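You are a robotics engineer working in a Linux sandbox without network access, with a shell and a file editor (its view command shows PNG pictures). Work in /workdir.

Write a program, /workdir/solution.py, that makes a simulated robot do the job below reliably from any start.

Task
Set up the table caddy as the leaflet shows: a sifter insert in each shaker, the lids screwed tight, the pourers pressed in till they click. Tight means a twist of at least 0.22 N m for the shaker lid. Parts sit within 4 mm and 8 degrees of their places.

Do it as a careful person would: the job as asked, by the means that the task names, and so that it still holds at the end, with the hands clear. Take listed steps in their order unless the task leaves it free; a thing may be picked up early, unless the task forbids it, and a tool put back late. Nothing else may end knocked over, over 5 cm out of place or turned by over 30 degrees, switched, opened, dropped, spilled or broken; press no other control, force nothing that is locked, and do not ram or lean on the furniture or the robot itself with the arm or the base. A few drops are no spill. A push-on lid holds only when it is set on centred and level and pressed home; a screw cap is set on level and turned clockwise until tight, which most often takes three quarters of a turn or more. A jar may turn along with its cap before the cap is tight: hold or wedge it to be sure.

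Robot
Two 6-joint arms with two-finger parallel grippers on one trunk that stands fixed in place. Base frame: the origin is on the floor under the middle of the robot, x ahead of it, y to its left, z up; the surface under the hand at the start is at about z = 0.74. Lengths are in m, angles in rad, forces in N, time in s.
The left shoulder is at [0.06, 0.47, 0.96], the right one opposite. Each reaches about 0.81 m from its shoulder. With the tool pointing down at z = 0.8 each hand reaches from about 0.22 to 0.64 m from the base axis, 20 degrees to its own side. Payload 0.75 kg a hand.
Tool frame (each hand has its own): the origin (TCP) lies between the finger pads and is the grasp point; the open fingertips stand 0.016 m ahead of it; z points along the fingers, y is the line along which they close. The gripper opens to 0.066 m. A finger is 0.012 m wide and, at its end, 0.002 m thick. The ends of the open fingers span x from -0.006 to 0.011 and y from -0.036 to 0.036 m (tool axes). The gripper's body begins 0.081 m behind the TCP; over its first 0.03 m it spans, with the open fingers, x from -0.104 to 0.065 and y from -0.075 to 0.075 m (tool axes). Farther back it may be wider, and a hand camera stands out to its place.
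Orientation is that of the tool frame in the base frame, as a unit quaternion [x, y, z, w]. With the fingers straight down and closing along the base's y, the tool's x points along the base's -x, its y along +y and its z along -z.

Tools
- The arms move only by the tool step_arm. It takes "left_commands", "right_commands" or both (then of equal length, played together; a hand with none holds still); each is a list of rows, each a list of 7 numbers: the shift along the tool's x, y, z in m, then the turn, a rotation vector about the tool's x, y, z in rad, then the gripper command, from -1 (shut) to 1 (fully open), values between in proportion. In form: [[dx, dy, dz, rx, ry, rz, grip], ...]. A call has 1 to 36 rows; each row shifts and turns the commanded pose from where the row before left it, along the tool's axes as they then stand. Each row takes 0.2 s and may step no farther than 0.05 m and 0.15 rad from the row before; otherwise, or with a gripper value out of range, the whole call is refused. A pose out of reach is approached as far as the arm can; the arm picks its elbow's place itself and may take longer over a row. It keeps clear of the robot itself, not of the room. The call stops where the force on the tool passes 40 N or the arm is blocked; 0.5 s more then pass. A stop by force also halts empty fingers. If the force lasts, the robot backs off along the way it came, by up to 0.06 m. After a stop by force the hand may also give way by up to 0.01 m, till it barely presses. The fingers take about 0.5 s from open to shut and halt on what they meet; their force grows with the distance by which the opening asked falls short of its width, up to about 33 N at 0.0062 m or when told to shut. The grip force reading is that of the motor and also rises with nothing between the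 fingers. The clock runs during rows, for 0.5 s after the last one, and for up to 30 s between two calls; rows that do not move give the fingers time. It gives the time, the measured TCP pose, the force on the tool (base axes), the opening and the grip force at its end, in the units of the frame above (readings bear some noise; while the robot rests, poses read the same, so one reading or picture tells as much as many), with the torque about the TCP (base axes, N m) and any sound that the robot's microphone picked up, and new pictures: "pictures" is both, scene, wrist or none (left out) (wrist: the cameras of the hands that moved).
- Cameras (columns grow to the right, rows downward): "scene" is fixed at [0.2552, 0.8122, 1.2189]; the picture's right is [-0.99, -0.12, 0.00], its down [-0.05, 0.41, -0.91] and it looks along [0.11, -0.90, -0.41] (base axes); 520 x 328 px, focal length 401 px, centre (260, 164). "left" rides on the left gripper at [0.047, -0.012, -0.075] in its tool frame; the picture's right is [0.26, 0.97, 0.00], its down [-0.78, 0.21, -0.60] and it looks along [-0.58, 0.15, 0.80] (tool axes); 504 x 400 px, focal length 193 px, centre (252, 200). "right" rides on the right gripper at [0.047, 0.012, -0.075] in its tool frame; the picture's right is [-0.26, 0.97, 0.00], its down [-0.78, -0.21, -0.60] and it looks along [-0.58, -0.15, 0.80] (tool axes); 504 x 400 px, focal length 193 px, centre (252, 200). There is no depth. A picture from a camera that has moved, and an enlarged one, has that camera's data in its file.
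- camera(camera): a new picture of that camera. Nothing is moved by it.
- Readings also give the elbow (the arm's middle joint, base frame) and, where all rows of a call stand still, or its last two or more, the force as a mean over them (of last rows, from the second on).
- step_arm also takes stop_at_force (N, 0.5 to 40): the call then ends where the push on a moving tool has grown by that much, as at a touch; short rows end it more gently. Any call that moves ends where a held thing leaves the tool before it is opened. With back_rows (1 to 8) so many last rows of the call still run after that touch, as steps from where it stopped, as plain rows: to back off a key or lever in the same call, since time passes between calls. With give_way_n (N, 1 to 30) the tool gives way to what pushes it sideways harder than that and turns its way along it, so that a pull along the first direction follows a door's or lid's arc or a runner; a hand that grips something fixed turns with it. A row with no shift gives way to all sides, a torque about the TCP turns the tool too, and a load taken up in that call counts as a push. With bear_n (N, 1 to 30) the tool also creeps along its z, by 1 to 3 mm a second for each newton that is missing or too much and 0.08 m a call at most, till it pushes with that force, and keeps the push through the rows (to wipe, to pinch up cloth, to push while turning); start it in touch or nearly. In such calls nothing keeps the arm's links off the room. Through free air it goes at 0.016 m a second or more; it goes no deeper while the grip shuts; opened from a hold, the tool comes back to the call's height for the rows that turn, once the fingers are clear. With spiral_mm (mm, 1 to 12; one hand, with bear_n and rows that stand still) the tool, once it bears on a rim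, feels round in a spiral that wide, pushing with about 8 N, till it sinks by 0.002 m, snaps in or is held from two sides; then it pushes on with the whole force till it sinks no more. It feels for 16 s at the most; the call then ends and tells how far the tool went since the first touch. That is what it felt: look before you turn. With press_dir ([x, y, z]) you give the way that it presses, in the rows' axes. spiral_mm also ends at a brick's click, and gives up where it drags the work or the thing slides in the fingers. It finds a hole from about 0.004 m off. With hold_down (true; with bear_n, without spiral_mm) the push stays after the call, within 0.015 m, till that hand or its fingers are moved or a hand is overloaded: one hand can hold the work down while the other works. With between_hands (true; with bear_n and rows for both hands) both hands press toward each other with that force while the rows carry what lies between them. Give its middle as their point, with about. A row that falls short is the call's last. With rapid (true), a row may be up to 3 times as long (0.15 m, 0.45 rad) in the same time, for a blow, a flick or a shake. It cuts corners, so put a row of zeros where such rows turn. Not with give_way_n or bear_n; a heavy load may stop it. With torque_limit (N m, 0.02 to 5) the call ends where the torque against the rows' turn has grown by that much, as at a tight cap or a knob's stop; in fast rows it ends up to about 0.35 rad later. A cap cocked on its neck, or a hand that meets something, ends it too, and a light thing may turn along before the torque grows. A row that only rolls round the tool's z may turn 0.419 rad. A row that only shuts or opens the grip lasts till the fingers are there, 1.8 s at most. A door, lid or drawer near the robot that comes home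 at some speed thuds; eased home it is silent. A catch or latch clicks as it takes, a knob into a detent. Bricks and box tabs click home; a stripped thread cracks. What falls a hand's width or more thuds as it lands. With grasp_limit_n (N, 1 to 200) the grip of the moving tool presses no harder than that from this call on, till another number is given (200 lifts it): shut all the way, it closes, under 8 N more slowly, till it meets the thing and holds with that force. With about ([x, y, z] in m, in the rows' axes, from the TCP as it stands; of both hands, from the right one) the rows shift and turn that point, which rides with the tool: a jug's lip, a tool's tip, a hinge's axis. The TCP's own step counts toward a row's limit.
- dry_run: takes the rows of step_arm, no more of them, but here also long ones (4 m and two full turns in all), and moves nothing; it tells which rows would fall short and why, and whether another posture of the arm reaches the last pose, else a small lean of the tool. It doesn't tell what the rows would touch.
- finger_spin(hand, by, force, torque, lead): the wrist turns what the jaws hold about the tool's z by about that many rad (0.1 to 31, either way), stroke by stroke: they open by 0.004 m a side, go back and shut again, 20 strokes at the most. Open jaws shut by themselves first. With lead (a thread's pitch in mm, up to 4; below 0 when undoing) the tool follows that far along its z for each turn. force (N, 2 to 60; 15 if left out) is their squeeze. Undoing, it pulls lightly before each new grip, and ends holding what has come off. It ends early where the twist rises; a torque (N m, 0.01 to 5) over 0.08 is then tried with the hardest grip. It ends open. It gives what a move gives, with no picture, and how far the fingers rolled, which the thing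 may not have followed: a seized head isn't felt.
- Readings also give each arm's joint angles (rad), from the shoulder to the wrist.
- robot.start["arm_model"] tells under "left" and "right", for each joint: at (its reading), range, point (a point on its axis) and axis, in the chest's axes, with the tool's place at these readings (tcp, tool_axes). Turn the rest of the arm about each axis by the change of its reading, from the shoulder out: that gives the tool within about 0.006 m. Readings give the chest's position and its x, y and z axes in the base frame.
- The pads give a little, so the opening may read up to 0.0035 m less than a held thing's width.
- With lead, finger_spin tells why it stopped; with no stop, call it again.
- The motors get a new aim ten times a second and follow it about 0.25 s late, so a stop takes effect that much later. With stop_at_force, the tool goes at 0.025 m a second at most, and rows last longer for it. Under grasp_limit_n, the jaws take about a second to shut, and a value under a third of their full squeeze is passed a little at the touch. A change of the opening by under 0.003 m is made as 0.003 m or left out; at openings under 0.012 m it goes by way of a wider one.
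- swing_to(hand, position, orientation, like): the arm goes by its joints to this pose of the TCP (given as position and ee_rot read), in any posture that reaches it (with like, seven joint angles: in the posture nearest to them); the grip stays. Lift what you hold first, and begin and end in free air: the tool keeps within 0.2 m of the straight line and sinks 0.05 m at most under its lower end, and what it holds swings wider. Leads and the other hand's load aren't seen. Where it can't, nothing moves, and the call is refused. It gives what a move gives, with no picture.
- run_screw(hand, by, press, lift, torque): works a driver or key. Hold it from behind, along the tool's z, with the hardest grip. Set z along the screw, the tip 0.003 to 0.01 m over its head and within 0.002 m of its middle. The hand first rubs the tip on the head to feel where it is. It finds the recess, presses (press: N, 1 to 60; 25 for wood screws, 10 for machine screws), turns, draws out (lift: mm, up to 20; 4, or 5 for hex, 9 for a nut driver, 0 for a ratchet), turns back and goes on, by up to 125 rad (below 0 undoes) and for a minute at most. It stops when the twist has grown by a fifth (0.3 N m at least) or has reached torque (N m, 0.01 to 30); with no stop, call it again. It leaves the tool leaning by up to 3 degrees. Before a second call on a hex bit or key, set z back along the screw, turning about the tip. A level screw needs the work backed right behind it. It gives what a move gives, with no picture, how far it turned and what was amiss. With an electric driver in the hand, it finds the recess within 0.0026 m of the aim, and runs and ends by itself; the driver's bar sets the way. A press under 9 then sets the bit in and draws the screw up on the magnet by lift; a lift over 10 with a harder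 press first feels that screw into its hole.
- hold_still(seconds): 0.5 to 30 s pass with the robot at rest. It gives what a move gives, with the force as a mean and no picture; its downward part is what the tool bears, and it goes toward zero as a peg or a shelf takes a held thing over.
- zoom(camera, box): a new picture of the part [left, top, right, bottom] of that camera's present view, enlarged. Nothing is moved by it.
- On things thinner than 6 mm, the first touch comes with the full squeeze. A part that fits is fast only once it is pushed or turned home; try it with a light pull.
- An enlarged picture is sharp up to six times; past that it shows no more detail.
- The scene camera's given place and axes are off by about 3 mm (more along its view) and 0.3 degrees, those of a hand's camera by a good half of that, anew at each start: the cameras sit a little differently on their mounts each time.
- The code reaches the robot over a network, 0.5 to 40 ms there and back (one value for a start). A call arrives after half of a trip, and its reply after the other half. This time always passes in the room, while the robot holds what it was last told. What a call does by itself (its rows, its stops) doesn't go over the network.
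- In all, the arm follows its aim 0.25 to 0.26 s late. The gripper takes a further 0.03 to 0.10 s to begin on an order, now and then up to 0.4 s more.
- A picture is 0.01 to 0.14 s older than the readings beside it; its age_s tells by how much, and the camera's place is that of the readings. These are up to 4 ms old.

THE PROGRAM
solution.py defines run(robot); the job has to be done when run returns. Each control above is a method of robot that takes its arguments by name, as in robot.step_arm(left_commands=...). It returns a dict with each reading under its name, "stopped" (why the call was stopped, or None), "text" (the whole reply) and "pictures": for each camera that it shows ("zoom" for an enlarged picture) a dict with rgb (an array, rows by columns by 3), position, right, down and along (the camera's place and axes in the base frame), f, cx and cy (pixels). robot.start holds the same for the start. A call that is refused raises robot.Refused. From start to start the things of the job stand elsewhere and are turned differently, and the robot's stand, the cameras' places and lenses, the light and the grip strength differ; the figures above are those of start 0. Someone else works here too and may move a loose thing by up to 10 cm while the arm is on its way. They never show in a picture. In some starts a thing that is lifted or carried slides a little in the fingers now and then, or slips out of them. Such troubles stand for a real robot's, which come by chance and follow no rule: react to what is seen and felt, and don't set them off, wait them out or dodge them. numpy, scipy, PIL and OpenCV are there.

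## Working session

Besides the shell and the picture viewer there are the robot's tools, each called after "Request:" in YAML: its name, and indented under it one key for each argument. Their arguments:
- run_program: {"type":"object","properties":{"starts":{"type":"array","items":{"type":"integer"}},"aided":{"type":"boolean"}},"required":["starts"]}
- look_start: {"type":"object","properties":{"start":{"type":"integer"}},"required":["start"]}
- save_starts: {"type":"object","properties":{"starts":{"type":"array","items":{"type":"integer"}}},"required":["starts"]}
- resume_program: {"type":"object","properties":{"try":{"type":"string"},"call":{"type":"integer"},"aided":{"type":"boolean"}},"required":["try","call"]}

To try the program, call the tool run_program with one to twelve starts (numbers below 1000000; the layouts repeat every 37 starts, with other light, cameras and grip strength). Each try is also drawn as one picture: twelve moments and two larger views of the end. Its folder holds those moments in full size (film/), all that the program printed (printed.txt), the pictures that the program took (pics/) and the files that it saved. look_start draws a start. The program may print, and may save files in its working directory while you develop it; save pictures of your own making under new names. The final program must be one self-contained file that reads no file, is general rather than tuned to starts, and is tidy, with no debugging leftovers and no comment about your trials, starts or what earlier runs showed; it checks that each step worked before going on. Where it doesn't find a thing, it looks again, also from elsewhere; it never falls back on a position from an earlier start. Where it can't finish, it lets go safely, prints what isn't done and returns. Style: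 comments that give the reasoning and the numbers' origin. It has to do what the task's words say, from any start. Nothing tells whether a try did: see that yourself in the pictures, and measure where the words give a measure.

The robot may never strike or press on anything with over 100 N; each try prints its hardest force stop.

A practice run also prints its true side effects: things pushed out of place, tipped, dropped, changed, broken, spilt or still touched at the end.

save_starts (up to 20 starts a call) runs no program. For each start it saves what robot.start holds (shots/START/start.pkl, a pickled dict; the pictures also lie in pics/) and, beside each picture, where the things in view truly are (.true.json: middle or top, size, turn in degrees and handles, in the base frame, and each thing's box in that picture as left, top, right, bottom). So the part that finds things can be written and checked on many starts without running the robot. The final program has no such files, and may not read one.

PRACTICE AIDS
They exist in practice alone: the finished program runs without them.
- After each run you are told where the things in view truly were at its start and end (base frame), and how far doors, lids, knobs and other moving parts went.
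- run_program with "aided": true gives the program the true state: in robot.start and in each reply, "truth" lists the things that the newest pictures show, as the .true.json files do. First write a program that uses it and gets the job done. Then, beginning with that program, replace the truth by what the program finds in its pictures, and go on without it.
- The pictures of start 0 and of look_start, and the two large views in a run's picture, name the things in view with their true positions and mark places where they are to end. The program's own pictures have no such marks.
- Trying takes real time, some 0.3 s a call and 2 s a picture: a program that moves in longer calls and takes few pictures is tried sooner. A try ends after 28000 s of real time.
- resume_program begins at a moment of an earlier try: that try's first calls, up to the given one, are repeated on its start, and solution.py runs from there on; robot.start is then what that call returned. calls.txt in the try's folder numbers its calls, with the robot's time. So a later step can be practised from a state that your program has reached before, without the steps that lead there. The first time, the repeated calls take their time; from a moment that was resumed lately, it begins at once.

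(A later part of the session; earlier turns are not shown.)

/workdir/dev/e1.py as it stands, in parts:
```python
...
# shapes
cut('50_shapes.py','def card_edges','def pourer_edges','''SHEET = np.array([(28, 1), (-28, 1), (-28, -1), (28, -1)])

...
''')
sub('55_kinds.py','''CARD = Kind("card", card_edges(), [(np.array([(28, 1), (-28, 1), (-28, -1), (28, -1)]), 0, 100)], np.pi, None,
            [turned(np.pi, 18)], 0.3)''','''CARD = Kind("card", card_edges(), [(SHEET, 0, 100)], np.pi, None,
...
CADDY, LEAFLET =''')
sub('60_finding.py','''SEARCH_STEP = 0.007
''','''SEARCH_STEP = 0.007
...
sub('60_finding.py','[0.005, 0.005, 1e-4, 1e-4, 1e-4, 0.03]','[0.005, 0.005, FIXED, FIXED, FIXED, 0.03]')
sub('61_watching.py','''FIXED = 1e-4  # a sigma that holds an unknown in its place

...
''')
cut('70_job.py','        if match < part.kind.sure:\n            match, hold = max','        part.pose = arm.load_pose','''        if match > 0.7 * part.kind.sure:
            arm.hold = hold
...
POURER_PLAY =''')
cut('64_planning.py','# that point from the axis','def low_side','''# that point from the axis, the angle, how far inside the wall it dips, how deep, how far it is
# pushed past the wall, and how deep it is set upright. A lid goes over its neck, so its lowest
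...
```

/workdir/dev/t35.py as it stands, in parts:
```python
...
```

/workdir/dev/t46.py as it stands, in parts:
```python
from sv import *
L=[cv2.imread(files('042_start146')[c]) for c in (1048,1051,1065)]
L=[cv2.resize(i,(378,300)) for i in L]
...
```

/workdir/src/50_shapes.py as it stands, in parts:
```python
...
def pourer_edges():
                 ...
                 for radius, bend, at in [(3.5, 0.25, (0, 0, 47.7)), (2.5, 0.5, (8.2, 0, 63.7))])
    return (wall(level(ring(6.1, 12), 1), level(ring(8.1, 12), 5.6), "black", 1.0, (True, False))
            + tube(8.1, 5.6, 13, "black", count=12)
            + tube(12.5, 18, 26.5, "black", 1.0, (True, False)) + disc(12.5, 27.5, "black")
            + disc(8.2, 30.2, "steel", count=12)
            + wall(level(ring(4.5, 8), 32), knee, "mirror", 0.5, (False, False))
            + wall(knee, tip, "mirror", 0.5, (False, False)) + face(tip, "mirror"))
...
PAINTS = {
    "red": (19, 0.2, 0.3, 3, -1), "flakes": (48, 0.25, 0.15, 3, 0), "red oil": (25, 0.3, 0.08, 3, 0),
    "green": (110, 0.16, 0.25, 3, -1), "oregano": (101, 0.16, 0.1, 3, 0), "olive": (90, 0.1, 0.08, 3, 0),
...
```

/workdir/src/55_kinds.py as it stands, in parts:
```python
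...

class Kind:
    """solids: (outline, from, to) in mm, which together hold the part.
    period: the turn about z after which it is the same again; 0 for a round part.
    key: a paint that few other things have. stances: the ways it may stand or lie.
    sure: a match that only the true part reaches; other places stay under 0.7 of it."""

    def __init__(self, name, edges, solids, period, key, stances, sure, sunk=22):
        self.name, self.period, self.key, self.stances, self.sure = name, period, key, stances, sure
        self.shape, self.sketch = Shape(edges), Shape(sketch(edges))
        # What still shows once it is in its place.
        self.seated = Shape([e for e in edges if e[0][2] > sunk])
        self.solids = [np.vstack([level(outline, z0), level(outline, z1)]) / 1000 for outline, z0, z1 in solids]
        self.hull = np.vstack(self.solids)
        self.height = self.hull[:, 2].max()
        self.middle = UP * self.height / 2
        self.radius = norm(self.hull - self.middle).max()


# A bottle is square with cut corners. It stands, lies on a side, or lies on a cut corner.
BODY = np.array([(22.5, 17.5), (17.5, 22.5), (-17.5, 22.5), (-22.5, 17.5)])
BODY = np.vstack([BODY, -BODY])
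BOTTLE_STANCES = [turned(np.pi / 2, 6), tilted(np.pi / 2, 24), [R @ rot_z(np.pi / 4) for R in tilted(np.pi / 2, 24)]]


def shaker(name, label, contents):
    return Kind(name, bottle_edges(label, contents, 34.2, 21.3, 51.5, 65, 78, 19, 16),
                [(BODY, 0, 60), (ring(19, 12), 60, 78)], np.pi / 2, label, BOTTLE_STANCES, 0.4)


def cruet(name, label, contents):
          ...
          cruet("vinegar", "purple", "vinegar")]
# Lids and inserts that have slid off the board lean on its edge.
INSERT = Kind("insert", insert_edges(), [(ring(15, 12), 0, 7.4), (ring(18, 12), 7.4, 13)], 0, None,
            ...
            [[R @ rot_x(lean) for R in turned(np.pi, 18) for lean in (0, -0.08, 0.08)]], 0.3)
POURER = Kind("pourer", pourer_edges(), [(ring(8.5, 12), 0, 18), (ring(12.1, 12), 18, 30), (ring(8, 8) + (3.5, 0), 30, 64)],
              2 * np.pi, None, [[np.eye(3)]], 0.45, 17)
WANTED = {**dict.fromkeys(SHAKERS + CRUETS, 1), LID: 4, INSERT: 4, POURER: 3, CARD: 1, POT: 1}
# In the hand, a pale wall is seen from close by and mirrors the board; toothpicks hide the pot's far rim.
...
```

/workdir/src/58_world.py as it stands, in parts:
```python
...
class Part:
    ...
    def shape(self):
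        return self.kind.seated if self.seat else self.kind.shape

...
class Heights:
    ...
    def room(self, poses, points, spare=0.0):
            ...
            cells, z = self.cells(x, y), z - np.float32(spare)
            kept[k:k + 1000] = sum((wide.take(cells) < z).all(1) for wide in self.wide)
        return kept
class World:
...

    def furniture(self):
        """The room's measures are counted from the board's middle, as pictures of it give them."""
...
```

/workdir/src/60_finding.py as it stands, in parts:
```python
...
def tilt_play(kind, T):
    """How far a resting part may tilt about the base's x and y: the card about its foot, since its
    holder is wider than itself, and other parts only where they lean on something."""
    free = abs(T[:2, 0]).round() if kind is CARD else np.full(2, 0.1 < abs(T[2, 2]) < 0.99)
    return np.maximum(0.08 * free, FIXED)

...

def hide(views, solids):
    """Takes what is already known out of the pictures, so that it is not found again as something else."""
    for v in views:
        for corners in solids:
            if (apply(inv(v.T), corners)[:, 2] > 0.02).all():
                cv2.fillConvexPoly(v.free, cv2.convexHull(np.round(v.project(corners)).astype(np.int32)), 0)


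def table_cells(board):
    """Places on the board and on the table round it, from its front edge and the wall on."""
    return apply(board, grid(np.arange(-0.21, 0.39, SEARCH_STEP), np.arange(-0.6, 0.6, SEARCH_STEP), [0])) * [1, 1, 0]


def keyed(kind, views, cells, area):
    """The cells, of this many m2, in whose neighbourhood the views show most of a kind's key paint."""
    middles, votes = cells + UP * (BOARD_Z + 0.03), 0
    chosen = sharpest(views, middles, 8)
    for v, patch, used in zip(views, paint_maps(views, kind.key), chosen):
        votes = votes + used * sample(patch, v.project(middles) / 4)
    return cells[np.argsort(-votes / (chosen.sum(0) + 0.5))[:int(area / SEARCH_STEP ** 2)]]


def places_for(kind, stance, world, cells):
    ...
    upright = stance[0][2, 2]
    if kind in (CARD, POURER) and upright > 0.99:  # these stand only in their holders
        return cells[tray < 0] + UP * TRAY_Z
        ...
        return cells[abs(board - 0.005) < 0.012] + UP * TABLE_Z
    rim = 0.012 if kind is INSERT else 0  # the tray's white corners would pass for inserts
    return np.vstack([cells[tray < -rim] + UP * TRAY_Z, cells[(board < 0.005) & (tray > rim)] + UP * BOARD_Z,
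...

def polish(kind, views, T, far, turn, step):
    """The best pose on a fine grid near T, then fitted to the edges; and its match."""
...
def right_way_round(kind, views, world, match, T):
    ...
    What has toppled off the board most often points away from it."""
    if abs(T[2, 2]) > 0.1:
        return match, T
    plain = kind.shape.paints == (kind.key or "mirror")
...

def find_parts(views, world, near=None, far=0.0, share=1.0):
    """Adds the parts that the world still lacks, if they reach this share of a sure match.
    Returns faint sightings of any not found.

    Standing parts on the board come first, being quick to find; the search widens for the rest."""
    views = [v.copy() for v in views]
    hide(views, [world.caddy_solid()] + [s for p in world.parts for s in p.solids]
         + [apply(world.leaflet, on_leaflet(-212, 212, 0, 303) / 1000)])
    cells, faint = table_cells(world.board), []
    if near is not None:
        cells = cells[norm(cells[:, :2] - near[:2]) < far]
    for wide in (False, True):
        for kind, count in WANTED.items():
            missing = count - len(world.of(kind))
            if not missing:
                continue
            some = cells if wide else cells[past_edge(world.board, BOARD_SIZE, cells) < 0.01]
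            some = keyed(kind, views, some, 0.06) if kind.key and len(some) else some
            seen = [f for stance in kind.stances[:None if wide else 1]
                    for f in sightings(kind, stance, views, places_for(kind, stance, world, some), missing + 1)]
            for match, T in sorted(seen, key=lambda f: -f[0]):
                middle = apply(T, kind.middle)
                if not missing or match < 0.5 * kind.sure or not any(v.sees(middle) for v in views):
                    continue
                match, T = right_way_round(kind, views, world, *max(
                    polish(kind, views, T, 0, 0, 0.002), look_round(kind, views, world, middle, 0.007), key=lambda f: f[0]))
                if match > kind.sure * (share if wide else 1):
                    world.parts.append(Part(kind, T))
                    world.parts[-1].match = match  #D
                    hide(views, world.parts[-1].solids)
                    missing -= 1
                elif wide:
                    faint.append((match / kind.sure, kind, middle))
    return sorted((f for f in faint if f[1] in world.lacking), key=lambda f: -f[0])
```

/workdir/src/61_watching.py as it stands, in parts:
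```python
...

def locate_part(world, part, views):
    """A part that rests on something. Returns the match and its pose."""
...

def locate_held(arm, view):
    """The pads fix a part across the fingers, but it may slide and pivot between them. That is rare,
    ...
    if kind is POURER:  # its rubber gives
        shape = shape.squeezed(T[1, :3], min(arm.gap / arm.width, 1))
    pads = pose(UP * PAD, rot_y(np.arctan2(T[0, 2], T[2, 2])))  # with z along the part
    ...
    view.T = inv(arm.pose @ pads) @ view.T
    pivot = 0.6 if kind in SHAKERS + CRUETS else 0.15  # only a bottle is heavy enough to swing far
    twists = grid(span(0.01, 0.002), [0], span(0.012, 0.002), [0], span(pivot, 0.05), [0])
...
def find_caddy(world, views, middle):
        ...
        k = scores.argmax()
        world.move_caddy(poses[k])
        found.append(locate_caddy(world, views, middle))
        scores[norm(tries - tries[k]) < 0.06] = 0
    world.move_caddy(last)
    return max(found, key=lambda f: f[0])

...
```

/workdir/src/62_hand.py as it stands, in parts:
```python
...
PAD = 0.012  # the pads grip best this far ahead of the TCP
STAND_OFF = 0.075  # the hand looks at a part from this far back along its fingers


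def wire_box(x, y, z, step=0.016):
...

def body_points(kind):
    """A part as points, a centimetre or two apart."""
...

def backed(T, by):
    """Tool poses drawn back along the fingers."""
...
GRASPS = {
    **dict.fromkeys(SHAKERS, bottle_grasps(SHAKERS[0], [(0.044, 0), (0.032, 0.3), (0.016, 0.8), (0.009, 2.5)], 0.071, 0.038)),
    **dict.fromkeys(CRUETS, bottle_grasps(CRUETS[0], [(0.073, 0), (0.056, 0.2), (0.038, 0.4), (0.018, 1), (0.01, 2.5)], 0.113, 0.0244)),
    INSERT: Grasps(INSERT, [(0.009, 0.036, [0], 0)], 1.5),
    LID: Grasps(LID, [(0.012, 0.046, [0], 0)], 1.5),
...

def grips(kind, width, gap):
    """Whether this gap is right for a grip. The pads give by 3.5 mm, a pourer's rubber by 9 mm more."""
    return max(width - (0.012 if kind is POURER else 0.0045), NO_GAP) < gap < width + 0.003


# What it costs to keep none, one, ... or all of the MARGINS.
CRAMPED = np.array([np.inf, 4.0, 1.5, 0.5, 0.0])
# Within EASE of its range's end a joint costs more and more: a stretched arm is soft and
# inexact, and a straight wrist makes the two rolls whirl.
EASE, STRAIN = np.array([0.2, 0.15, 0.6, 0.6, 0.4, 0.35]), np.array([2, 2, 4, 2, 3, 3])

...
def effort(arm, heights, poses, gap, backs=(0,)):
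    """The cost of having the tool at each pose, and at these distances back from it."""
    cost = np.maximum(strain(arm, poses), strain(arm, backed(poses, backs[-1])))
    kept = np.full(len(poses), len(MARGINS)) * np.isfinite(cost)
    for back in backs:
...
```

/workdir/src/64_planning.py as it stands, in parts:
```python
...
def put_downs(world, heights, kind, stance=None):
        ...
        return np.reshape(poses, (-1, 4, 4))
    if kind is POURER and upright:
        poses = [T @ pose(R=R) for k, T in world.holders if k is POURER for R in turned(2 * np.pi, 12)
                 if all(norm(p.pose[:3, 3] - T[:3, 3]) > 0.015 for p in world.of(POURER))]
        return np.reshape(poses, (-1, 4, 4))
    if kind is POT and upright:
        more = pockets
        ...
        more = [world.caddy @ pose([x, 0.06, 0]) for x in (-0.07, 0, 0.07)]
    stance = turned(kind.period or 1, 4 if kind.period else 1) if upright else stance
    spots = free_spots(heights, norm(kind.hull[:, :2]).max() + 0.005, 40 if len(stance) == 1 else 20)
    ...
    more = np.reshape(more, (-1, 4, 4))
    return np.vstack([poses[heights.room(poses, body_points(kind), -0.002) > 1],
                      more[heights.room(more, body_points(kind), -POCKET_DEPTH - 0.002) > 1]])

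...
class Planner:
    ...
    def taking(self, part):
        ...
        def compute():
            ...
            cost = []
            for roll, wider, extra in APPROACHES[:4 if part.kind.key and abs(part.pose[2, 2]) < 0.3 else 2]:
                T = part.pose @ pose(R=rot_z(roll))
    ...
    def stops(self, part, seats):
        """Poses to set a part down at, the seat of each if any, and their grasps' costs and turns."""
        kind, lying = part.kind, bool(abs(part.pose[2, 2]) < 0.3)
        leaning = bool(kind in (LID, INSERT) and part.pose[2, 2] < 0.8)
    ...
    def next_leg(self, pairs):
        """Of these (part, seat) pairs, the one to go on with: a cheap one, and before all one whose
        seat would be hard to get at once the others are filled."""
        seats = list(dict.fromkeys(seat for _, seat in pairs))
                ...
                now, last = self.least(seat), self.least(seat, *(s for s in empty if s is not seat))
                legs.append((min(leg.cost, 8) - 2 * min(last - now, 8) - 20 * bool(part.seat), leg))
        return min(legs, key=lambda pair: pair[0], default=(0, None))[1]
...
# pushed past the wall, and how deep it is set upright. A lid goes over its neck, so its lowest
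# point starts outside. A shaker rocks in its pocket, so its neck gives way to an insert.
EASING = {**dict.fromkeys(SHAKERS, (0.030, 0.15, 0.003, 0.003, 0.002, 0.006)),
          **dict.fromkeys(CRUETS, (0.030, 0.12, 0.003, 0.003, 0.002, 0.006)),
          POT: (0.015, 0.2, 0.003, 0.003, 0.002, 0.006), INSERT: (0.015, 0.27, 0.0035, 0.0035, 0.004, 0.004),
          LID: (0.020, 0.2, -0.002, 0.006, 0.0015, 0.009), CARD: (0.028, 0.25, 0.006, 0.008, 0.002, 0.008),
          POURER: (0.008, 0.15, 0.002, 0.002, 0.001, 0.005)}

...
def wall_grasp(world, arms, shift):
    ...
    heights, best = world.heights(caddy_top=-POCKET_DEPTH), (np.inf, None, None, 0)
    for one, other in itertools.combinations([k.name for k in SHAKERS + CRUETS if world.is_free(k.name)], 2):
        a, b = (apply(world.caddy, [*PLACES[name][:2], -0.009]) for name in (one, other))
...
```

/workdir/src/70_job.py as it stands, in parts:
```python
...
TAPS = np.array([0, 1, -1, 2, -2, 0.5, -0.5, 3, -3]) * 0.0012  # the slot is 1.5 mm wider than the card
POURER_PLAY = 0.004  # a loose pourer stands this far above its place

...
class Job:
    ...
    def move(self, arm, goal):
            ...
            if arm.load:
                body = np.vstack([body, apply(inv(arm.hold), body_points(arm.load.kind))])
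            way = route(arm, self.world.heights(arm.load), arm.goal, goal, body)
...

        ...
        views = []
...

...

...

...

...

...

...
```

```bash
cd /workdir/dev && cat > e.py <<'EOF'
from ed import *
# --- kinematics margin
sub('20_kinematics.py','stays 0.2 rad short of a straight arm.','stays 0.3 rad short of a straight arm, 7 mm of reach.')
sub('20_kinematics.py','DOG_LEG + 0.2,','DOG_LEG + 0.3,')
sub('62_hand.py','np.array([0.2, 0.15, 0.6, 0.6, 0.4, 0.35]), np.array([2, 2, 4, 2, 3, 3])','np.array([0.2, 0.15, 0.5, 0.6, 0.4, 0.35]), np.array([2, 2, 3, 2, 3, 3])')
sub('62_hand.py','''    """The cost of having the tool at each pose, and at these distances back from it."""
    cost = np.maximum(strain(arm, poses), strain(arm, backed(poses, backs[-1])))
''','''    """The cost of having the tool at each pose, and at these distances back from it. A hand that
    comes from the whole stand-off is there to lift or lower something."""
    cost = np.maximum(strain(arm, poses), strain(arm, backed(poses, backs[-1])))
    if backs[-1] == STAND_OFF:
        cost[np.isinf(strain(arm, pose(UP * LIFT) @ poses))] = np.inf
''')
sub('62_hand.py','''far back along its fingers
''','''far back along its fingers
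LIFT = 0.028  # holders and pockets are 0.02 m deep at most
''')
sub('70_job.py','''        """Out of a holder or a pocket, which are 0.02 m deep at most."""
        arm.line(shifted(arm.goal, UP * 0.028), step=0.007)''','''        arm.line(shifted(arm.goal, UP * LIFT), step=0.007)''')
sub('62_hand.py','[(0.009, 0.036, [0], 0)]','[(0.0105, 0.036, [0], 0)]')
cut('62_hand.py','def grips(','# What it costs to keep','''def grips(kind, width, gap):
    """Whether this gap is right for a grip. The pads give by 3.5 mm, a pourer's rubber by 9 mm more.
    A lying bottle may only roll square to the pads once it is lifted."""
    return (max(width - (0.012 if kind is POURER else 0.0045), NO_GAP) < gap
            < width + (0.01 if kind in BOTTLES else 0.003))


''')
sub('62_hand.py','''    **dict.fromkeys(SHAKERS, bottle_grasps''','''    **dict.fromkeys(SHAKERS, bottle_grasps''')
# --- paints
cut('50_shapes.py','    "red": (19,','    "brown"','''    "red": (15, 0.2, 0.3, 3, -1), "flakes": (45, 0.25, 0.15, 3, 0), "red oil": (25, 0.3, 0.08, 3, 0),
    "green": (116, 0.16, 0.25, 3, -1), "oregano": (105, 0.16, 0.1, 3, 0), "olive": (93, 0.1, 0.08, 3, 0),
    "yellow": (77, 0.1, 0.42, 3, -1), "cheese": (85, 0.16, 0.06, 0.5, 0),
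    "blue": (230, 0.16, 0.12, 3, -1), "salt": (76, 0.16, -0.15, 0.17, 0),
    "purple": (-29, 0.3, 0.12, 3, -1), "vinegar": (70, 0.16, -0.1, 0.4, 0),
    "white": (56, 0.16, -0.15, 0.16, 1), "black": (62, 0.16, -0.15, 0.6, -1),
    "lid top": (68, 0.16, -0.15, 0.17, 0), "steel": (62, 0.16, -0.15, 0.2, 1),
    "mirror": (70, 0.16, -0.15, 0.7, 0), "picks": (66, 0.1, 0.1, 0.7, 0),
    "paper": (40, 0.16, -0.15, 0.25, 0), "glass": (90, 0.16, -0.3, 0.6, 0),
''')
sub('50_shapes.py','''    return (wall(level(ring(6.1, 12), 1), level(ring(8.1, 12), 5.6), "black", 1.0, (True, False))
            + tube(8.1, 5.6, 13, "black", count=12)
            + tube(12.5, 18, 26.5, "black", 1.0, (True, False)) + disc(12.5, 27.5, "black")
''','''    return (wall(level(ring(6.1, 12), 1), level(ring(8.1, 12), 5.6), "black", 1.0, (True, False))
            + tube(8.1, 5.6, 13, "black", count=12) + face(level(ring(6.1, 12), 1)[::-1], "black", 0.5)
            + tube(12.5, 18, 26.5, "black", 1.0, (True, False)) + disc(12.5, 27.5, "black")
            + face(level(ring(12.5), 18)[::-1], "black", 0.5)
''')
# --- kinds
cut('55_kinds.py','class Kind:','# A bottle is square','''class Kind:
    """solids: (outline, from, to) in mm, which together hold the part.
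    period: the turn about z after which it is the same again; 0 for a round part.
    key: a paint that few other things have. stances: the ways it may stand or lie.
    sure: a match that only the true part reaches; other places stay under 0.7 of it."""

    def __init__(self, name, edges, solids, period, key, stances, sure, sunk=22):
        self.name, self.period, self.key, self.stances, self.sure = name, period, key, stances, sure
        self.shape, self.sketch = Shape(edges), Shape(sketch(edges))
        # What still shows once it is in its place.
        self.seated = Shape([e for e in edges if e[0][2] > sunk])
        self.solids = [np.vstack([level(outline, z0), level(outline, z1)]) / 1000 for outline, z0, z1 in solids]
        self.hull = np.vstack(self.solids)
        # Points all over it, a centimetre or two apart.
        self.body = np.vstack([np.linspace(*np.split(s, 2), int(np.ptp(s[:, 2]) / 0.015) + 2).reshape(-1, 3)
                               for s in self.solids])
        self.height = self.hull[:, 2].max()
        self.middle = UP * self.height / 2
        self.radius = norm(self.hull - self.middle).max()

    def shapes(self, T):
        """Its shape and its sketch at such a pose. A standing pourer's plug is hidden in its holder or
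        under its collar, and a lying one shows little but the outlines that a sketch leaves out."""
        if self is POURER:
            return 2 * [self.seated if T[2, 2] > 0.9 else self.shape]
        return self.shape, self.sketch


''')
sub('55_kinds.py','''# Lids and inserts that have slid''','''BOTTLES = SHAKERS + CRUETS
# Lids and inserts that have slid''')
sub('55_kinds.py','''(ring(12.1, 12), 18, 30), (ring(8, 8) + (3.5, 0), 30, 64)],
              2 * np.pi, None, [[np.eye(3)]], 0.45, 17)''','''(ring(12.5, 12), 18, 30), (ring(7.5, 8) + (3.5, 0), 30, 64)],
              2 * np.pi, None, [[np.eye(3)], tilted(np.pi / 2, 24)], 0.45, 17)''')
sub('55_kinds.py','dict.fromkeys(SHAKERS + CRUETS, 1)','dict.fromkeys(BOTTLES, 1)')
sub('58_world.py','return self.kind.seated if self.seat else self.kind.shape','return self.kind.seated if self.seat else self.kind.shapes(self.pose)[0]')
cut('62_hand.py','def body_points','def backed','')
sub('61_watching.py','0.6 if kind in SHAKERS + CRUETS else','0.6 if kind in BOTTLES else')
sub('61_watching.py','shape = shape.squeezed(T[1, :3], min(arm.gap / arm.width, 1))','shape = shape.squeezed(T[1, :3], min(arm.gap / arm.width, 0.97))')
sub('64_planning.py','for k in SHAKERS + CRUETS if','for k in BOTTLES if')
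sub('64_planning.py','heights.room(poses, body_points(kind), -0.002)','heights.room(poses, kind.body, -0.002)')
sub('64_planning.py','heights.room(more, body_points(kind), -POCKET','heights.room(more, kind.body, -POCKET')
sub('70_job.py','body_points(arm.load.kind)','arm.load.kind.body')
cut('64_planning.py','    if kind is POURER and upright:\n','    if kind is POT and upright','')
sub('64_planning.py','4 if part.kind.key and abs(part.pose[2, 2]) < 0.3 else 2','4 if part.kind in BOTTLES and abs(part.pose[2, 2]) < 0.6 else 2')
sub('64_planning.py','bool(abs(part.pose[2, 2]) < 0.3)','bool(abs(part.pose[2, 2]) < 0.6)')
sub('64_planning.py','''    stance = turned(kind.period or 1, 4 if kind.period else 1) if upright else stance''','''    stance = turned(kind.period, 1 + 3 * (kind in BOTTLES) + 5 * (kind is POURER)) if upright else stance''')
sub('64_planning.py','''        seat would be hard to get at once the others are filled."""''','''        seat would be hard to get at once the others are filled. The pourers begin far from the tray,
        so that one can be handed over in a nearer cruet."""''')
sub('64_planning.py','''                legs.append((min(leg.cost, 8) - 2 * min(last - now, 8) - 20 * bool(part.seat), leg))''','''                far = norm((seat.mouth - self.world.tray)[:2, 3]) * (seat.kind is POURER)
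                legs.append((min(leg.cost, 8) - 2 * min(last - now, 8) - 100 * far - 50 * bool(part.seat), leg))''')
sub('64_planning.py','POURER: (0.008, 0.15, 0.002, 0.002, 0.001, 0.005)}','POURER: (0.008, 0, -0.0007, 0.003, 0, 0.005)}')
sub('64_planning.py','''so its neck gives way to an insert.
''','''so its neck gives way to an insert.
# A pourer's plug tapers, so it goes straight in.
''')
# --- caddy search on a copy
sub('61_watching.py','''        world.move_caddy(poses[k])
        found.append(locate_caddy(world, views, middle))
''','''        model = copy.copy(world)
        model.parts = [copy.copy(p) for p in world.parts]
        model.move_caddy(poses[k])
        found.append(locate_caddy(model, views, middle))
''')
sub('61_watching.py','''    world.move_caddy(last)
''','')
EOF
python3 e.py && grep -n "body_points\|SHAKERS + CRUETS" ../src/*.py
```

```text
../src/55_kinds.py:69:BOTTLES = SHAKERS + CRUETS
```

```bash
cd /workdir/dev && cat > e.py <<'EOF'
from ed import *
sub('60_finding.py','''    holder is wider than itself, and other parts only where they lean on something."""
    free = abs(T[:2, 0]).round() if kind is CARD else np.full(2, 0.1 < abs(T[2, 2]) < 0.99)
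''','''    holder is wider than itself, and other parts only where they do not rest on a flat side."""
    leans = T[2, 2] < 0.99 and (kind is POURER or abs(T[2, 2]) > 0.1)
    free = abs(T[:2, 0]).round() if kind is CARD else np.full(2, leans)
''')
sub('60_finding.py','''    if kind in (CARD, POURER) and upright > 0.99:  # these stand only in their holders''','''    if kind is CARD:  # it stands only in its holder''')
cut('60_finding.py','def polish(','def look_round(','''def nearest_views(views, place):
    return [v for v, good in zip(views, sharpest(views, place[None], 8)) if good[0]]


def verdict(kind, views, T):
    """How well a part shows at a pose, on the scale of kind.sure."""
    match = kind.shapes(T)[0].match(views, T[None], 0.002)[0]
    match *= 0.93 if tilt_play(kind, T).max() > FIXED else 1  # a leaning part fits more easily
    detail = {INSERT: shows_holes, POT: shows_picks}.get(kind)  # white and steel have a faint outline
    return match + (0.2 * detail(views, T) if detail else 0)


def polish(kind, views, T, far, turn, step):
    """The best pose on a fine grid near T, then fitted to the edges; with its match first."""
    middle, shape = apply(T, kind.middle), kind.shapes(T)[0]
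    views = nearest_views(views, middle)
    if not views:
        return 0.0, T
    shifts = grid(span(far, step), span(far, step), [0])
    poses = np.vstack([np.tile(pose(middle, rot_z(yaw)) @ pose(-middle) @ T, (len(shifts), 1, 1)) for yaw in span(turn, 0.08)])
    poses[:, :3, 3] += np.tile(shifts, (len(poses) // len(shifts), 1))
    T = poses[shape.match(views, poses, 1.3 * step).argmax()]
    T = shape.fit(views, T, [0.004, 0.004, 0.0004 if kind is CARD else 0.002, *tilt_play(kind, T), 0.06 if turn else FIXED])
    return verdict(kind, views, T), T


def settle(kind, views, T):
    """Like polish, for a part that may lie any way: among ever closer scattered poses."""
    views, chance = nearest_views(views, apply(T, kind.middle)), np.random.default_rng(0)
    if not views:
        return 0.0, T
    for size in (1, 0.7, 0.4, 0.25):
        twists = chance.normal(size=(1500, 6)) * size * [0.004, 0.004, 0.004, 0.12, 0.12, 0.25]
        poses = T @ pose(kind.middle + twists[:, :3], Rotation.from_rotvec(twists[:, 3:]).as_matrix()) @ pose(-kind.middle)
        T = poses[kind.shape.match(views, poses, 0.0015 + 0.0025 * size).argmax()]
    T = kind.shape.fit(views, T, [0.002] * 3 + [0.04] * 3, (0.002, 0.001))
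    return verdict(kind, views, T), T


def best_few(kind, views, poses, count):
    """Of many poses the likeliest few, each at another place."""
    if not len(poses):
        return
    shape, outline = kind.shapes(poses[-1])
    poses = poses[np.argsort(-outline.match(views, poses, 0.004, 4))[:150 * count]]
    scores = shape.match(views, poses, 0.004)
    middles = poses[:, :3, :3] @ kind.middle + poses[:, :3, 3]
    for _ in range(count):
        k = scores.argmax()
        if scores[k] > 0.1:
            yield poses[k]
        scores[norm(middles - middles[k]) < 0.025] = 0


def sightings(kind, stance, views, places, count):
    """The best few places for one stance, as (match, pose)."""
    # A standing pourer's heading shows only in its thin spout, which the wide search cannot see.
    turn = 0.16 if len(stance) > 1 else np.pi if kind is POURER else 0
    return [polish(kind, views, T, 0.005, turn, 0.0025)
            for T in best_few(kind, views, np.vstack([resting(kind, R, places) for R in stance]), count)]


def tumbled(kind, world, cells):
    """The poses in which a part may have come to rest over these cells: at any angle, on whatever
    is there, and borne on both sides of its middle."""
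    heights, poses = world.heights(), []
    ground = np.where(world.pockets() & (heights.plain < CADDY_Z + 0.001), CADDY_Z - POCKET_DEPTH, heights.plain)
    rolls = turned(kind.period, 1 + 2 * bool(kind.period) + 2 * (kind is POURER))
    for tilt in np.arange(8) * np.pi / 12:
        for R in (R @ roll for R in tilted(tilt, 1 + int(21 * np.sin(tilt))) for roll in rolls):
            body = (kind.body - kind.middle) @ R.T
            under = heights.cells(cells[:, :1] + body[:, 0], cells[:, 1:2] + body[:, 1])
            z = (ground[under] - body[:, 2]).max(1, keepdims=True)
            bears, along = heights.wide[1][under] > z + body[:, 2] - 0.2 * kind.radius, body[:, :2] @ R[:2, 2]
            stays = bears[:, along >= 0].any(1) & bears[:, along <= 0].any(1) & (z[:, 0] < CADDY_Z + kind.radius)
            poses.append(pose(np.c_[cells[:, :2], z][stays] - R @ kind.middle, R))
    return np.vstack(poses)


def leanings(kind, views, world, cells):
    """The likeliest (match, pose) for a part that leans on something or lies on the caddy, best first."""
    cells = keyed(kind, views, cells, 0.03) if kind.key else cells
    found = [settle(kind, views, T) for T in best_few(kind, views, tumbled(kind, world, cells), 4)]
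    return sorted(found, key=lambda f: -f[0])


''')
sub('60_finding.py','''    if abs(T[2, 2]) > 0.1:
        return match, T''','''    if abs(T[2, 2]) > 0.1 or kind not in BOTTLES + [POT]:
        return match, T''')
cut('60_finding.py','def hide(','def keyed(','''def hide(views, solids):
    """Takes what is already known out of the pictures, so that it is not found again as something else."""
    for v in views:
        for corners in solids:
            if (apply(inv(v.T), corners)[:, 2] > 0.02).all():
                cv2.fillConvexPoly(v.free, cv2.convexHull(np.round(v.project(corners)).astype(np.int32)), 0)


def without_known(views, world):
    views = [v.copy() for v in views]
    hide(views, [s for p in world.parts for s in p.solids] + [apply(world.leaflet, on_leaflet(-212, 212, 0, 303) / 1000)])
    return views


def table_cells(board, near=None, far=0.0):
    """Places on the board and on the table round it, from its front edge and the wall on."""
    cells = apply(board, grid(np.arange(-0.21, 0.39, SEARCH_STEP), np.arange(-0.6, 0.6, SEARCH_STEP), [0])) * [1, 1, 0]
    return cells if near is None else cells[norm(cells[:, :2] - near[:2]) < far]


''')
cut('60_finding.py','''    views = [v.copy() for v in views]
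    hide(views, [world.caddy_solid()]''','    for wide in','''    views, cells, faint = without_known(views, world), table_cells(world.board, near, far), []
    hide(views, [world.caddy_solid()])
''')
sub('60_finding.py','''                if match > kind.sure * (share if wide else 1):
''','''                if any(look_round(rival, views, world, middle, 0.035)[0] > match for rival in world.lacking
                       if kind.key and rival.key == kind.key and rival is not kind):
                    continue  # a part of the other bottle with a label of this colour
                if match > kind.sure * (share if wide else 1):
''')
sub('58_world.py','''    def furniture(self):''','''    def pockets(self):
        """Which cells of a map of heights lie in the caddy's pockets."""
        return Heights([apply(self.caddy, level(rectangle(*place, 0.005)[0][:, :2], 0)) for place in PLACES.values()], 0).plain > 0

    def furniture(self):''')
# --- watching
cut('61_watching.py','def locate_part(','def locate_held','''def locate_part(world, part, views, far=0.0075):
    """A part that rests on something, within `far` of where it is thought to be. Returns the match and its pose."""
    views = [without_nearer(v, world.parts, part.middle) for v in views]
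    turns, tilt = bool(part.kind.period) or part.pose[2, 2] < 0.99, tilt_play(part.kind, part.pose)
    match, move = locate([(part.shape, part.pose, v) for v in views], part.middle,
                         [far, far, 0, *tilt * (part.kind is CARD), 0.15 * turns],
                         [0.004, 0.004, 0.0005 if part.kind is CARD else 0.001, *tilt, 0.08 if turns else FIXED])
    return match, move @ part.pose


''')
# --- job
cut('70_job.py','        find_parts(views, world, share=0.8)','    # -------- close looks','''        for kind in world.lacking:
            if kind.key:  # without a paint to go by, the whole table is too much for this search
                self.find_fallen(kind, views, table_cells(world.board))
        find_parts(views, world, share=0.8)  # the likeliest place will do now; the hand looks before it grips
        world.holders += [(p.kind, p.pose) for p in world.of(*HOLDERS)
                          if p not in known and p.pose[2, 2] > 0.99 and past_edge(world.tray, TRAY_SIZE, p.middle) < 0]
        note("found", len(world.parts), [k.name for k in world.lacking])  #D

    def find_fallen(self, kind, views, cells):
        """So many poses are tried for a fallen part that a sighting has to hold up from close by."""
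        views = without_known(views, self.world)
        for match, T in leanings(kind, views, self.world, cells)[:2]:
            note("leaning", kind.name, match, apply(T, kind.middle), T[2, 2])  #D
            if match > 0.7 * kind.sure:
                closer = self.look_round(apply(T, kind.middle), kind.radius + 0.02, 3)
                match, T = settle(kind, without_known(closer, self.world), T)
                note(" closer", match, apply(T, kind.middle), T[2, 2])  #D
                if match > kind.sure:
                    self.world.parts.append(Part(kind, T))
                    return

    def search(self, part):
        """For a part that does not show where it was. It may be there after all; else it is
        first sought nearby, as it may have fallen, or have been moved by 0.1 m."""
        world, kind = self.world, part.kind
        world.parts.remove(part)
        known, middle = list(world.parts), np.r_[part.middle[:2], BOARD_Z + 0.02]
        world.doubts = [level(ring(0.14) + middle[:2], BOARD_Z + kind.height)]
        views = [view for arm, T in viewpoints(self.arms, world.heights(), middle + UP * kind.height, 4)
                 for view in self.wide_look(arm, T)]
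        world.doubts = []
        match, T = locate_part(world, part, nearest_views(views, part.middle)) if views else (0.0, None)
        note("still", kind.name, match)  #D
        if match > 0.9 * kind.sure and not part.trusted:
            part.pose, part.trusted = T, True
            world.parts.append(part)
            return
        find_parts(views, world, middle, 0.16)
        if kind in world.lacking:
            self.find_fallen(kind, views, table_cells(world.board, middle, 0.16))
        if kind in world.lacking:
            self.complete(self.survey())
        for found in world.of(kind):
            if found not in known:
                note("REFOUND", found.kind.name, found.middle, found.middle - part.middle, found.pose[2, 2])  #D
                if norm(found.middle - part.middle) < 0.01:
                    found.trusted, found.failed = True, part.failed

''')
cut('70_job.py','    def confirm(','    def check_hold','''    def confirm(self, part, views, far=0.0075):
        """Measures a part anew from close by."""
        match, T = locate_part(self.world, part, views, 0.0025 if part.seat else far)
        note("confirm", part.kind.name, match, between(part.pose, T) * DEG)  #D
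        if match > 0.6 * part.kind.sure:
            part.pose = T
        elif not part.trusted:
            self.lost = part
            raise Mishap(f"the {part.kind.name} has moved")

''')
sub('70_job.py','''    def aim_at(self, leg, views):''','''    def aim_at(self, leg, views, far):''')
sub('70_job.py','''        self.confirm(part, views)
        T, heights''','''        self.confirm(part, views, far)
        T, heights''')
sub('70_job.py','self.aim_at(leg, views), 0.03)','self.aim_at(leg, views, 0.0075), 0.03)')
sub('70_job.py','self.aim_at(leg, views + self.close_look(arm, part))','self.aim_at(leg, views + self.close_look(arm, part), 0.0025)')
sub('70_job.py','''            part.trusted = False
            raise Mishap(f"the fingers missed''','''            if arm.gap < NO_GAP or len(part.failed) > 1:
                self.lost = part
            raise Mishap(f"the fingers missed''')
sub('70_job.py','''        for attempt in range(3):
            hover''','''        for attempt, retry in enumerate(RETRIES):
            hover''')
sub('70_job.py','''            mouth = self.ease_in(arm, seat, self.sight(arm, seat.mouth @ turn))
''','''            mouth = self.sight(arm, seat.mouth @ turn)
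            ahead = heading((mouth - arm.pose @ arm.mount)[:2, 3])
            mouth = self.ease_in(arm, seat, shifted(mouth, rot_z(ahead) @ retry * (part.kind is not CARD)))
''')
sub('70_job.py','''POURER_PLAY =''','''# Where a part is tried that does not go in. A picture is least sure along its line of sight, x here.
RETRIES = np.array([(0, 0, 0), (1, 0, 0), (-1, 0, 0), (0, 1, 0), (0, -1, 0)]) * 0.003
POURER_PLAY =''')
EOF
python3 e.py && cd .. && python3 build.py && cd dev && grep -n "TROUBLE\|REFOUND\|found\|faint" ../runs/042_start135/log.txt | head -20; grep -n "TROUBLE\|REFOUND\|found" ../runs/042_start144/log.txt | tail -12
```

```text
37:164 104 found 19 ['olive oil']
71:222 204 TROUBLE stopped in row 1 (left hand): the held thing left the tool; the commanded pose is now the measured one
109:414 362 faint oregano 0.9908 [0.450 -0.574 0.764]
113:424 382 faint oregano 0.9327 [0.583 0.132 0.793]
118:435 404 faint oregano 0.7272 [0.588 0.148 0.781]
122:445 420 faint oregano 0.6693 [0.602 0.165 0.783]
126:456 446 faint oregano 0.6388 [0.590 0.161 0.793]
130:465 463 faint oregano 0.5915 [0.600 0.176 0.778]
134:476 483 found 19 ['oregano']
213:734 744 found 19 ['oregano']
258:813 844 TROUBLE the insert does not go in
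382:1073 1277 TROUBLE the lid needs another grasp
634:1554 1918 TROUBLE the pourer does not go in
646:1577 1940 TROUBLE stopped in row 1 (left hand): the held thing left the tool; the commanded pose is now the measured one
651:1585 1947 TROUBLE the pourer has moved
689:1775 2101 faint pourer 0.687 [0.419 -0.368 0.789]
693:1784 2125 faint pourer 0.6513 [0.417 -0.230 0.787]
697:1794 2145 faint oregano 0.6504 [0.608 0.178 0.783]
702:1804 2167 faint oregano 0.6473 [0.576 0.144 0.783]
706:1814 2183 faint oregano 0.6313 [0.593 0.157 0.792]
37:164 108 found 20 []
306:699 846 TROUBLE the lid does not go in
496:1092 1393 TROUBLE the olive oil does not go in
527:1153 1455 TROUBLE the olive oil does not go in
613:1309 1618 TROUBLE the pourer needs another grasp
623:1328 1653 TROUBLE stopped in row 5 (right hand): the held thing left the tool; the commanded pose is now the measured one
662:1521 1822 found 19 ['pourer']
702:1700 1990 found 19 ['pourer']
```

```bash
cd /workdir/dev && export OMP_NUM_THREADS=1 OPENBLAS_NUM_THREADS=1 && mkdir -p wold && cp w_0*.pkl wold/ && cat > t50.py <<'EOF'
from sv import *
import time
L=[]
for run,a,b,kind,p in [('042_start135',222,300,SHAKERS[1],(.596,.156)),('042_start144',1329,1400,POURER,(.627,-.439)),('042_start146',1278,1340,POURER,(.326,-.268))]:
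    job=ck(run,b+200);W=job.world;W.doubts=[];W.parts=[q for q in W.parts if q.kind is not kind or q.done or (kind is POURER and abs(q.pose[2,3]-TRAY_Z)<.004)]
    V=later(run,job,a,b)[:12];print(run,len(V),[k.name for k in W.lacking],list(files(run)).index(min(c for c in files(run) if c>a)))
    mid=np.r_[p,0.78]+[.05,.04,0];t=time.process_time()
    F=leanings(kind,without_known(V,W),W,table_cells(W.board,mid,.16));print([(round(m,2),fmt(apply(T,kind.middle)),round(T[2,2],2),round(T[2,0],2)) for m,T in F],time.process_time()-t)
    T=F[0][1];q=apply(T,kind.middle)
    for v in best(V,q,8)[:5]: L.append(crop(v,q,.055,220,kind.shape,T)[...,::-1])
    t=time.process_time();n=len(W.parts);find_parts(V,W,mid,.16);print([(q.kind.name,round(q.match,2),fmt(q.middle),round(q.pose[2,2],2)) for q in W.parts[n:]],time.process_time()-t)
tile(L,5,1)
EOF
python3 t50.py
```

```text
042_start135 12 ['oregano'] 107
[(np.float64(0.59), '[0.585 0.148 0.798]', np.float64(0.67), np.float64(-0.74)), (np.float64(0.39), '[0.587 0.172 0.791]', np.float64(-0.09), np.float64(-0.09)), (np.float64(0.31), '[0.571 0.149 0.795]', np.float64(-0.08), np.float64(-0.76)), (np.float64(0.26), '[0.600 0.154 0.789]', np.float64(-0.32), np.float64(-0.4))] 3.0522407589999996
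[] 1.8369297499999995
042_start144 12 ['pourer'] 284
[(np.float64(0.46), '[0.623 -0.438 0.766]', np.float64(0.2), np.float64(-0.35)), (np.float64(0.39), '[0.607 -0.447 0.763]', np.float64(-0.42), np.float64(-0.59)), (np.float64(0.29), '[0.587 -0.432 0.766]', np.float64(-0.37), np.float64(-0.07))] 11.430870697
[('pourer', np.float64(0.47), '[0.631 -0.463 0.751]', np.float64(0.03))] 1.4100270790000025
042_start146 12 ['pourer'] 285
[(np.float64(0.56), '[0.331 -0.266 0.765]', np.float64(0.15), np.float64(-0.4)), (np.float64(0.5), '[0.382 -0.375 0.783]', np.float64(-0.24), np.float64(-0.9)), (np.float64(0.47), '[0.335 -0.254 0.769]', np.float64(0.98), np.float64(0.2)), (np.float64(0.4), '[0.454 -0.342 0.784]', np.float64(0.54), np.float64(-0.21))] 12.893283005999997
[('pourer', np.float64(0.66), '[0.381 -0.369 0.790]', np.float64(1.0))] 0.3073119900000023
```

View /workdir/m.png

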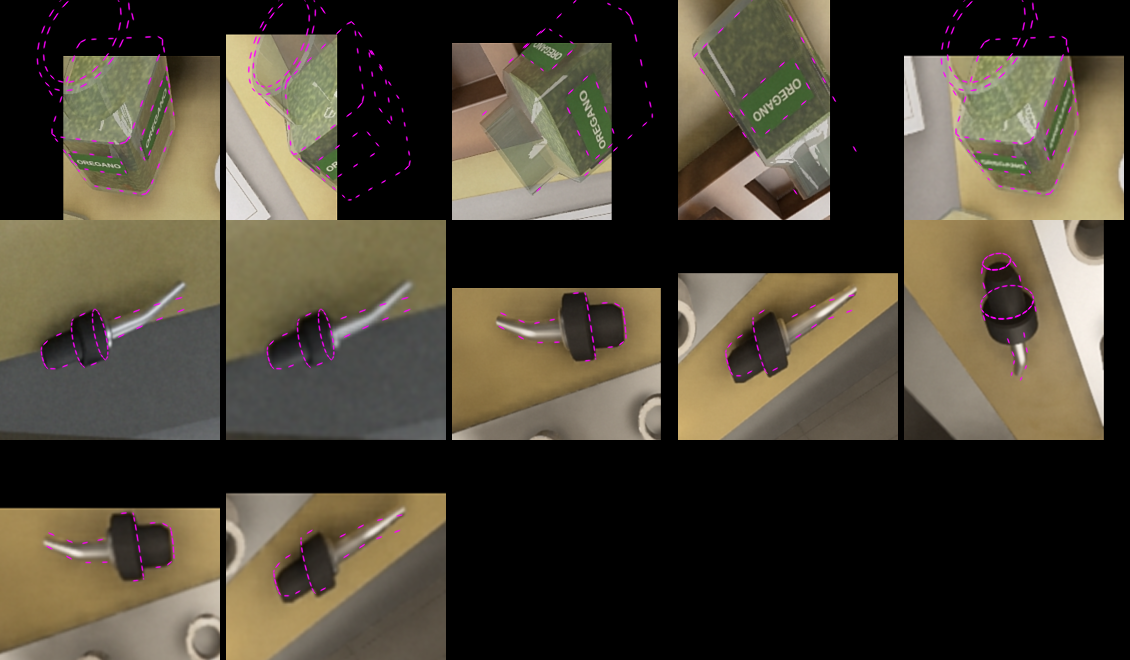

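```bash
cd /workdir/dev && export OMP_NUM_THREADS=1 OPENBLAS_NUM_THREADS=1 && cat > e.py <<'EOF'
from ed import *
cut('60_finding.py','def leanings(','def look_round(','')
sub('60_finding.py','''    T = kind.shape.fit(views, T, [0.002] * 3 + [0.04] * 3, (0.002, 0.001))
''','''    T = kind.shape.fit(views, T, [0.002] * 3 + [0.04] * 3, (0.002, 0.001))
    if T[2, 2] > 0.99:  # it simply stands
        T = flat_pose(*T[:2, 3], heading(T[:, 0]), T[2, 3])
''')
sub('60_finding.py','''    rim = 0.012 if''','''    board[past_edge(world.caddy, CADDY_SIZE, cells) < 0] = np.nan
    rim = 0.012 if''')
cut('60_finding.py','def without_known(','def table_cells','')
cut('60_finding.py','def find_parts(',None,'''def find_parts(views, world, near=None, far=0.0, share=1.0):
    """Adds the parts that the world still lacks, if they reach this share of a sure match.
    Returns faint sightings of any not found.

    Standing parts on the board come first, being quick to find; the search widens for the rest.
    Near a given place it also takes in parts that lean on something or lie on the caddy."""
    views, cells, faint = [v.copy() for v in views], table_cells(world.board, near, far), []
    hide(views, [s for p in world.parts for s in p.solids] + [world.caddy_solid()] * (near is None)
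         + [apply(world.leaflet, on_leaflet(-212, 212, 0, 303) / 1000)])
    for wide, kind in itertools.product((False, True), world.lacking):
        missing = WANTED[kind] - len(world.of(kind))
        some = cells if wide else cells[past_edge(world.board, BOARD_SIZE, cells) < 0.01]
        if not (missing and len(some) and views):
            continue
        some = keyed(kind, views, some, 0.06) if kind.key else some
        seen = [f for stance in kind.stances[:None if wide else 1]
                for f in sightings(kind, stance, views, places_for(kind, stance, world, some), missing + 1)]
        if wide and near is not None:
            seen += [settle(kind, views, T) for T in best_few(kind, views, tumbled(kind, world, some), missing + 2)]
        for match, T in sorted(seen, key=lambda f: -f[0]):
            middle = apply(T, kind.middle)
            if not missing or match < 0.5 * kind.sure or not any(v.sees(middle) for v in views):
                continue
            match, T = right_way_round(kind, views, world, *max(
                polish(kind, views, T, 0, 0, 0.002), look_round(kind, views, world, middle, 0.007), key=lambda f: f[0]))
            if any(look_round(rival, views, world, middle, 0.035)[0] > match for rival in world.lacking
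                   if kind.key and rival.key == kind.key and rival is not kind):
                continue  # a part of the other bottle with a label of this colour
            if match > kind.sure * (share if wide else max(share, 1)):
                world.parts.append(Part(kind, T))
                world.parts[-1].match = match  #D
                hide(views, world.parts[-1].solids)
                missing -= 1
            elif wide and all(other is not kind or norm(place - middle) > 0.025 for _, other, place in faint):
                faint.append((match / kind.sure, kind, middle))
    return sorted((f for f in faint if f[1] in world.lacking), key=lambda f: -f[0])
''')
cut('70_job.py','    def complete(self','    def search(','''    def look_closer(self, sightings):
        """Looks at places from three sides, while their parts are lacking. Returns the views."""
        views = []
        for match, kind, middle in sightings:
            if kind in self.world.lacking:
                note("faint", kind.name, match, middle)  #D
                closer = self.look_round(middle, 0.08, 3)
                find_parts(closer, self.world, middle, 0.035)
                views += closer
        return views

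    def complete(self, views):
        """Finds the parts that are lacking in a survey."""
        world = self.world
        known, world.doubts = list(world.parts), []
        views = views + self.look_closer(find_parts(views, world)[:6])
        find_parts(views, world, share=0.8)  # the likeliest place will do now; the hand looks before it grips
        world.holders += [(p.kind, p.pose) for p in world.of(*HOLDERS)
                          if p not in known and p.pose[2, 2] > 0.99 and past_edge(world.tray, TRAY_SIZE, p.middle) < 0]
        note("found", len(world.parts), [k.name for k in world.lacking])  #D

''')
cut('70_job.py','        find_parts(views, world, middle, 0.16)\n','        if kind in world.lacking:\n            self.complete','''        # Some places show in one view only, so that even a good match may lie at the wrong depth.
        self.look_closer([f for f in find_parts(views, world, middle, 0.16, np.inf) if f[1] is kind][:3])
''')
EOF
python3 e.py && cd .. && python3 build.py && cd dev && cat > t50.py <<'EOF'
from sv import *
import time
for run,a,b,kind,p in [('042_start135',222,300,SHAKERS[1],(.596,.156)),('042_start144',1329,1400,POURER,(.627,-.439)),('042_start146',1278,1340,POURER,(.326,-.268))]:
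    job=ck(run,b+200);W=job.world;W.doubts=[];W.parts=[q for q in W.parts if q.kind is not kind or q.done or (kind is POURER and abs(q.pose[2,3]-TRAY_Z)<.004)]
    V=later(run,job,a,b)[:12]
    mid=np.r_[p,0.78]+[.05,.04,0];t=time.process_time()
    print(run,[(round(m,2),k.name,fmt(q)) for m,k,q in find_parts(V,W,mid,.16,np.inf)],time.process_time()-t)
    V=later(run,job,a,b+150);t=time.process_time()
    n=len(W.parts);find_parts(V,W,np.r_[p,.78]+.01,.035);print([(q.kind.name,round(q.match,2),fmt(q.middle),q.pose[2,:3].round(2)) for q in W.parts[n:]],time.process_time()-t)
EOF
python3 t50.py; (python3 t35.py 0 039,040,042 > o1 2>&1 &) ; timeout 500 python3 t35.py 1 039,040,042 > o2 2>&1; sleep 5; cat o1 o2 | sort
```

```text
042_start135 [(np.float64(1.45), 'oregano', '[0.585 0.148 0.798]'), (np.float64(0.75), 'oregano', '[0.587 0.174 0.778]'), (np.float64(0.72), 'oregano', '[0.599 0.149 0.775]')] 6.875236547999999
[('oregano', np.float64(0.57), '[0.585 0.149 0.797]', array([-0.73,  0.  ,  0.69]))] 2.813248839
042_start144 [(np.float64(1.03), 'pourer', '[0.629 -0.468 0.751]'), (np.float64(1.0), 'pourer', '[0.623 -0.438 0.766]'), (np.float64(0.73), 'pourer', '[0.587 -0.432 0.766]'), (np.float64(0.68), 'pourer', '[0.595 -0.417 0.788]')] 12.474709556999999
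[('pourer', np.float64(0.46), '[0.607 -0.445 0.764]', array([-1.  ,  0.08,  0.02]))] 0.46494030999999936
042_start146 [(np.float64(1.47), 'pourer', '[0.381 -0.369 0.790]'), (np.float64(1.45), 'pourer', '[0.384 -0.378 0.766]'), (np.float64(1.29), 'pourer', '[0.331 -0.266 0.768]')] 12.128957607
[('pourer', np.float64(0.59), '[0.331 -0.265 0.767]', array([-0.98, -0.22,  0.01]))] 2.542388258999999
039_start111 20 [] [] 10
039_start112 20 [] [] 9
039_start113 20 [] [] 10
039_start114 20 [] [] 11
039_start115 20 [] [] 12
039_start116 20 [] [] 10
039_start117 20 [] [] 11
039_start118 20 [] [] 12
039_start119 20 [] [] 17
039_start120 20 [] [] 13
039_start121 20 [] [] 10
039_start122 20 [] [] 15
040_start123 20 [] [] 10
040_start124 20 [] [] 12
040_start125 20 [] [] 11
040_start126 20 [] [] 11
040_start127 20 [] [] 10
040_start128 20 [] [] 9
040_start129 20 [] [] 10
040_start130 20 [] [] 9
040_start131 20 [] [] 15
040_start132 20 [] [] 11
040_start133 20 [] [] 11
040_start134 20 [] [] 10
042_start135 20 [] [] 13
042_start136 20 [] [] 12
042_start137 20 [] [] 11
042_start138 20 [] [] 15
042_start139 20 [] [] 16
042_start140 20 [] [] 11
042_start141 20 [] [] 10
042_start142 20 [] [] 12
042_start143 20 [] [] 10
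042_start144 20 [] [] 10
042_start145 20 [] [] 13
042_start146 20 [] [] 15
```

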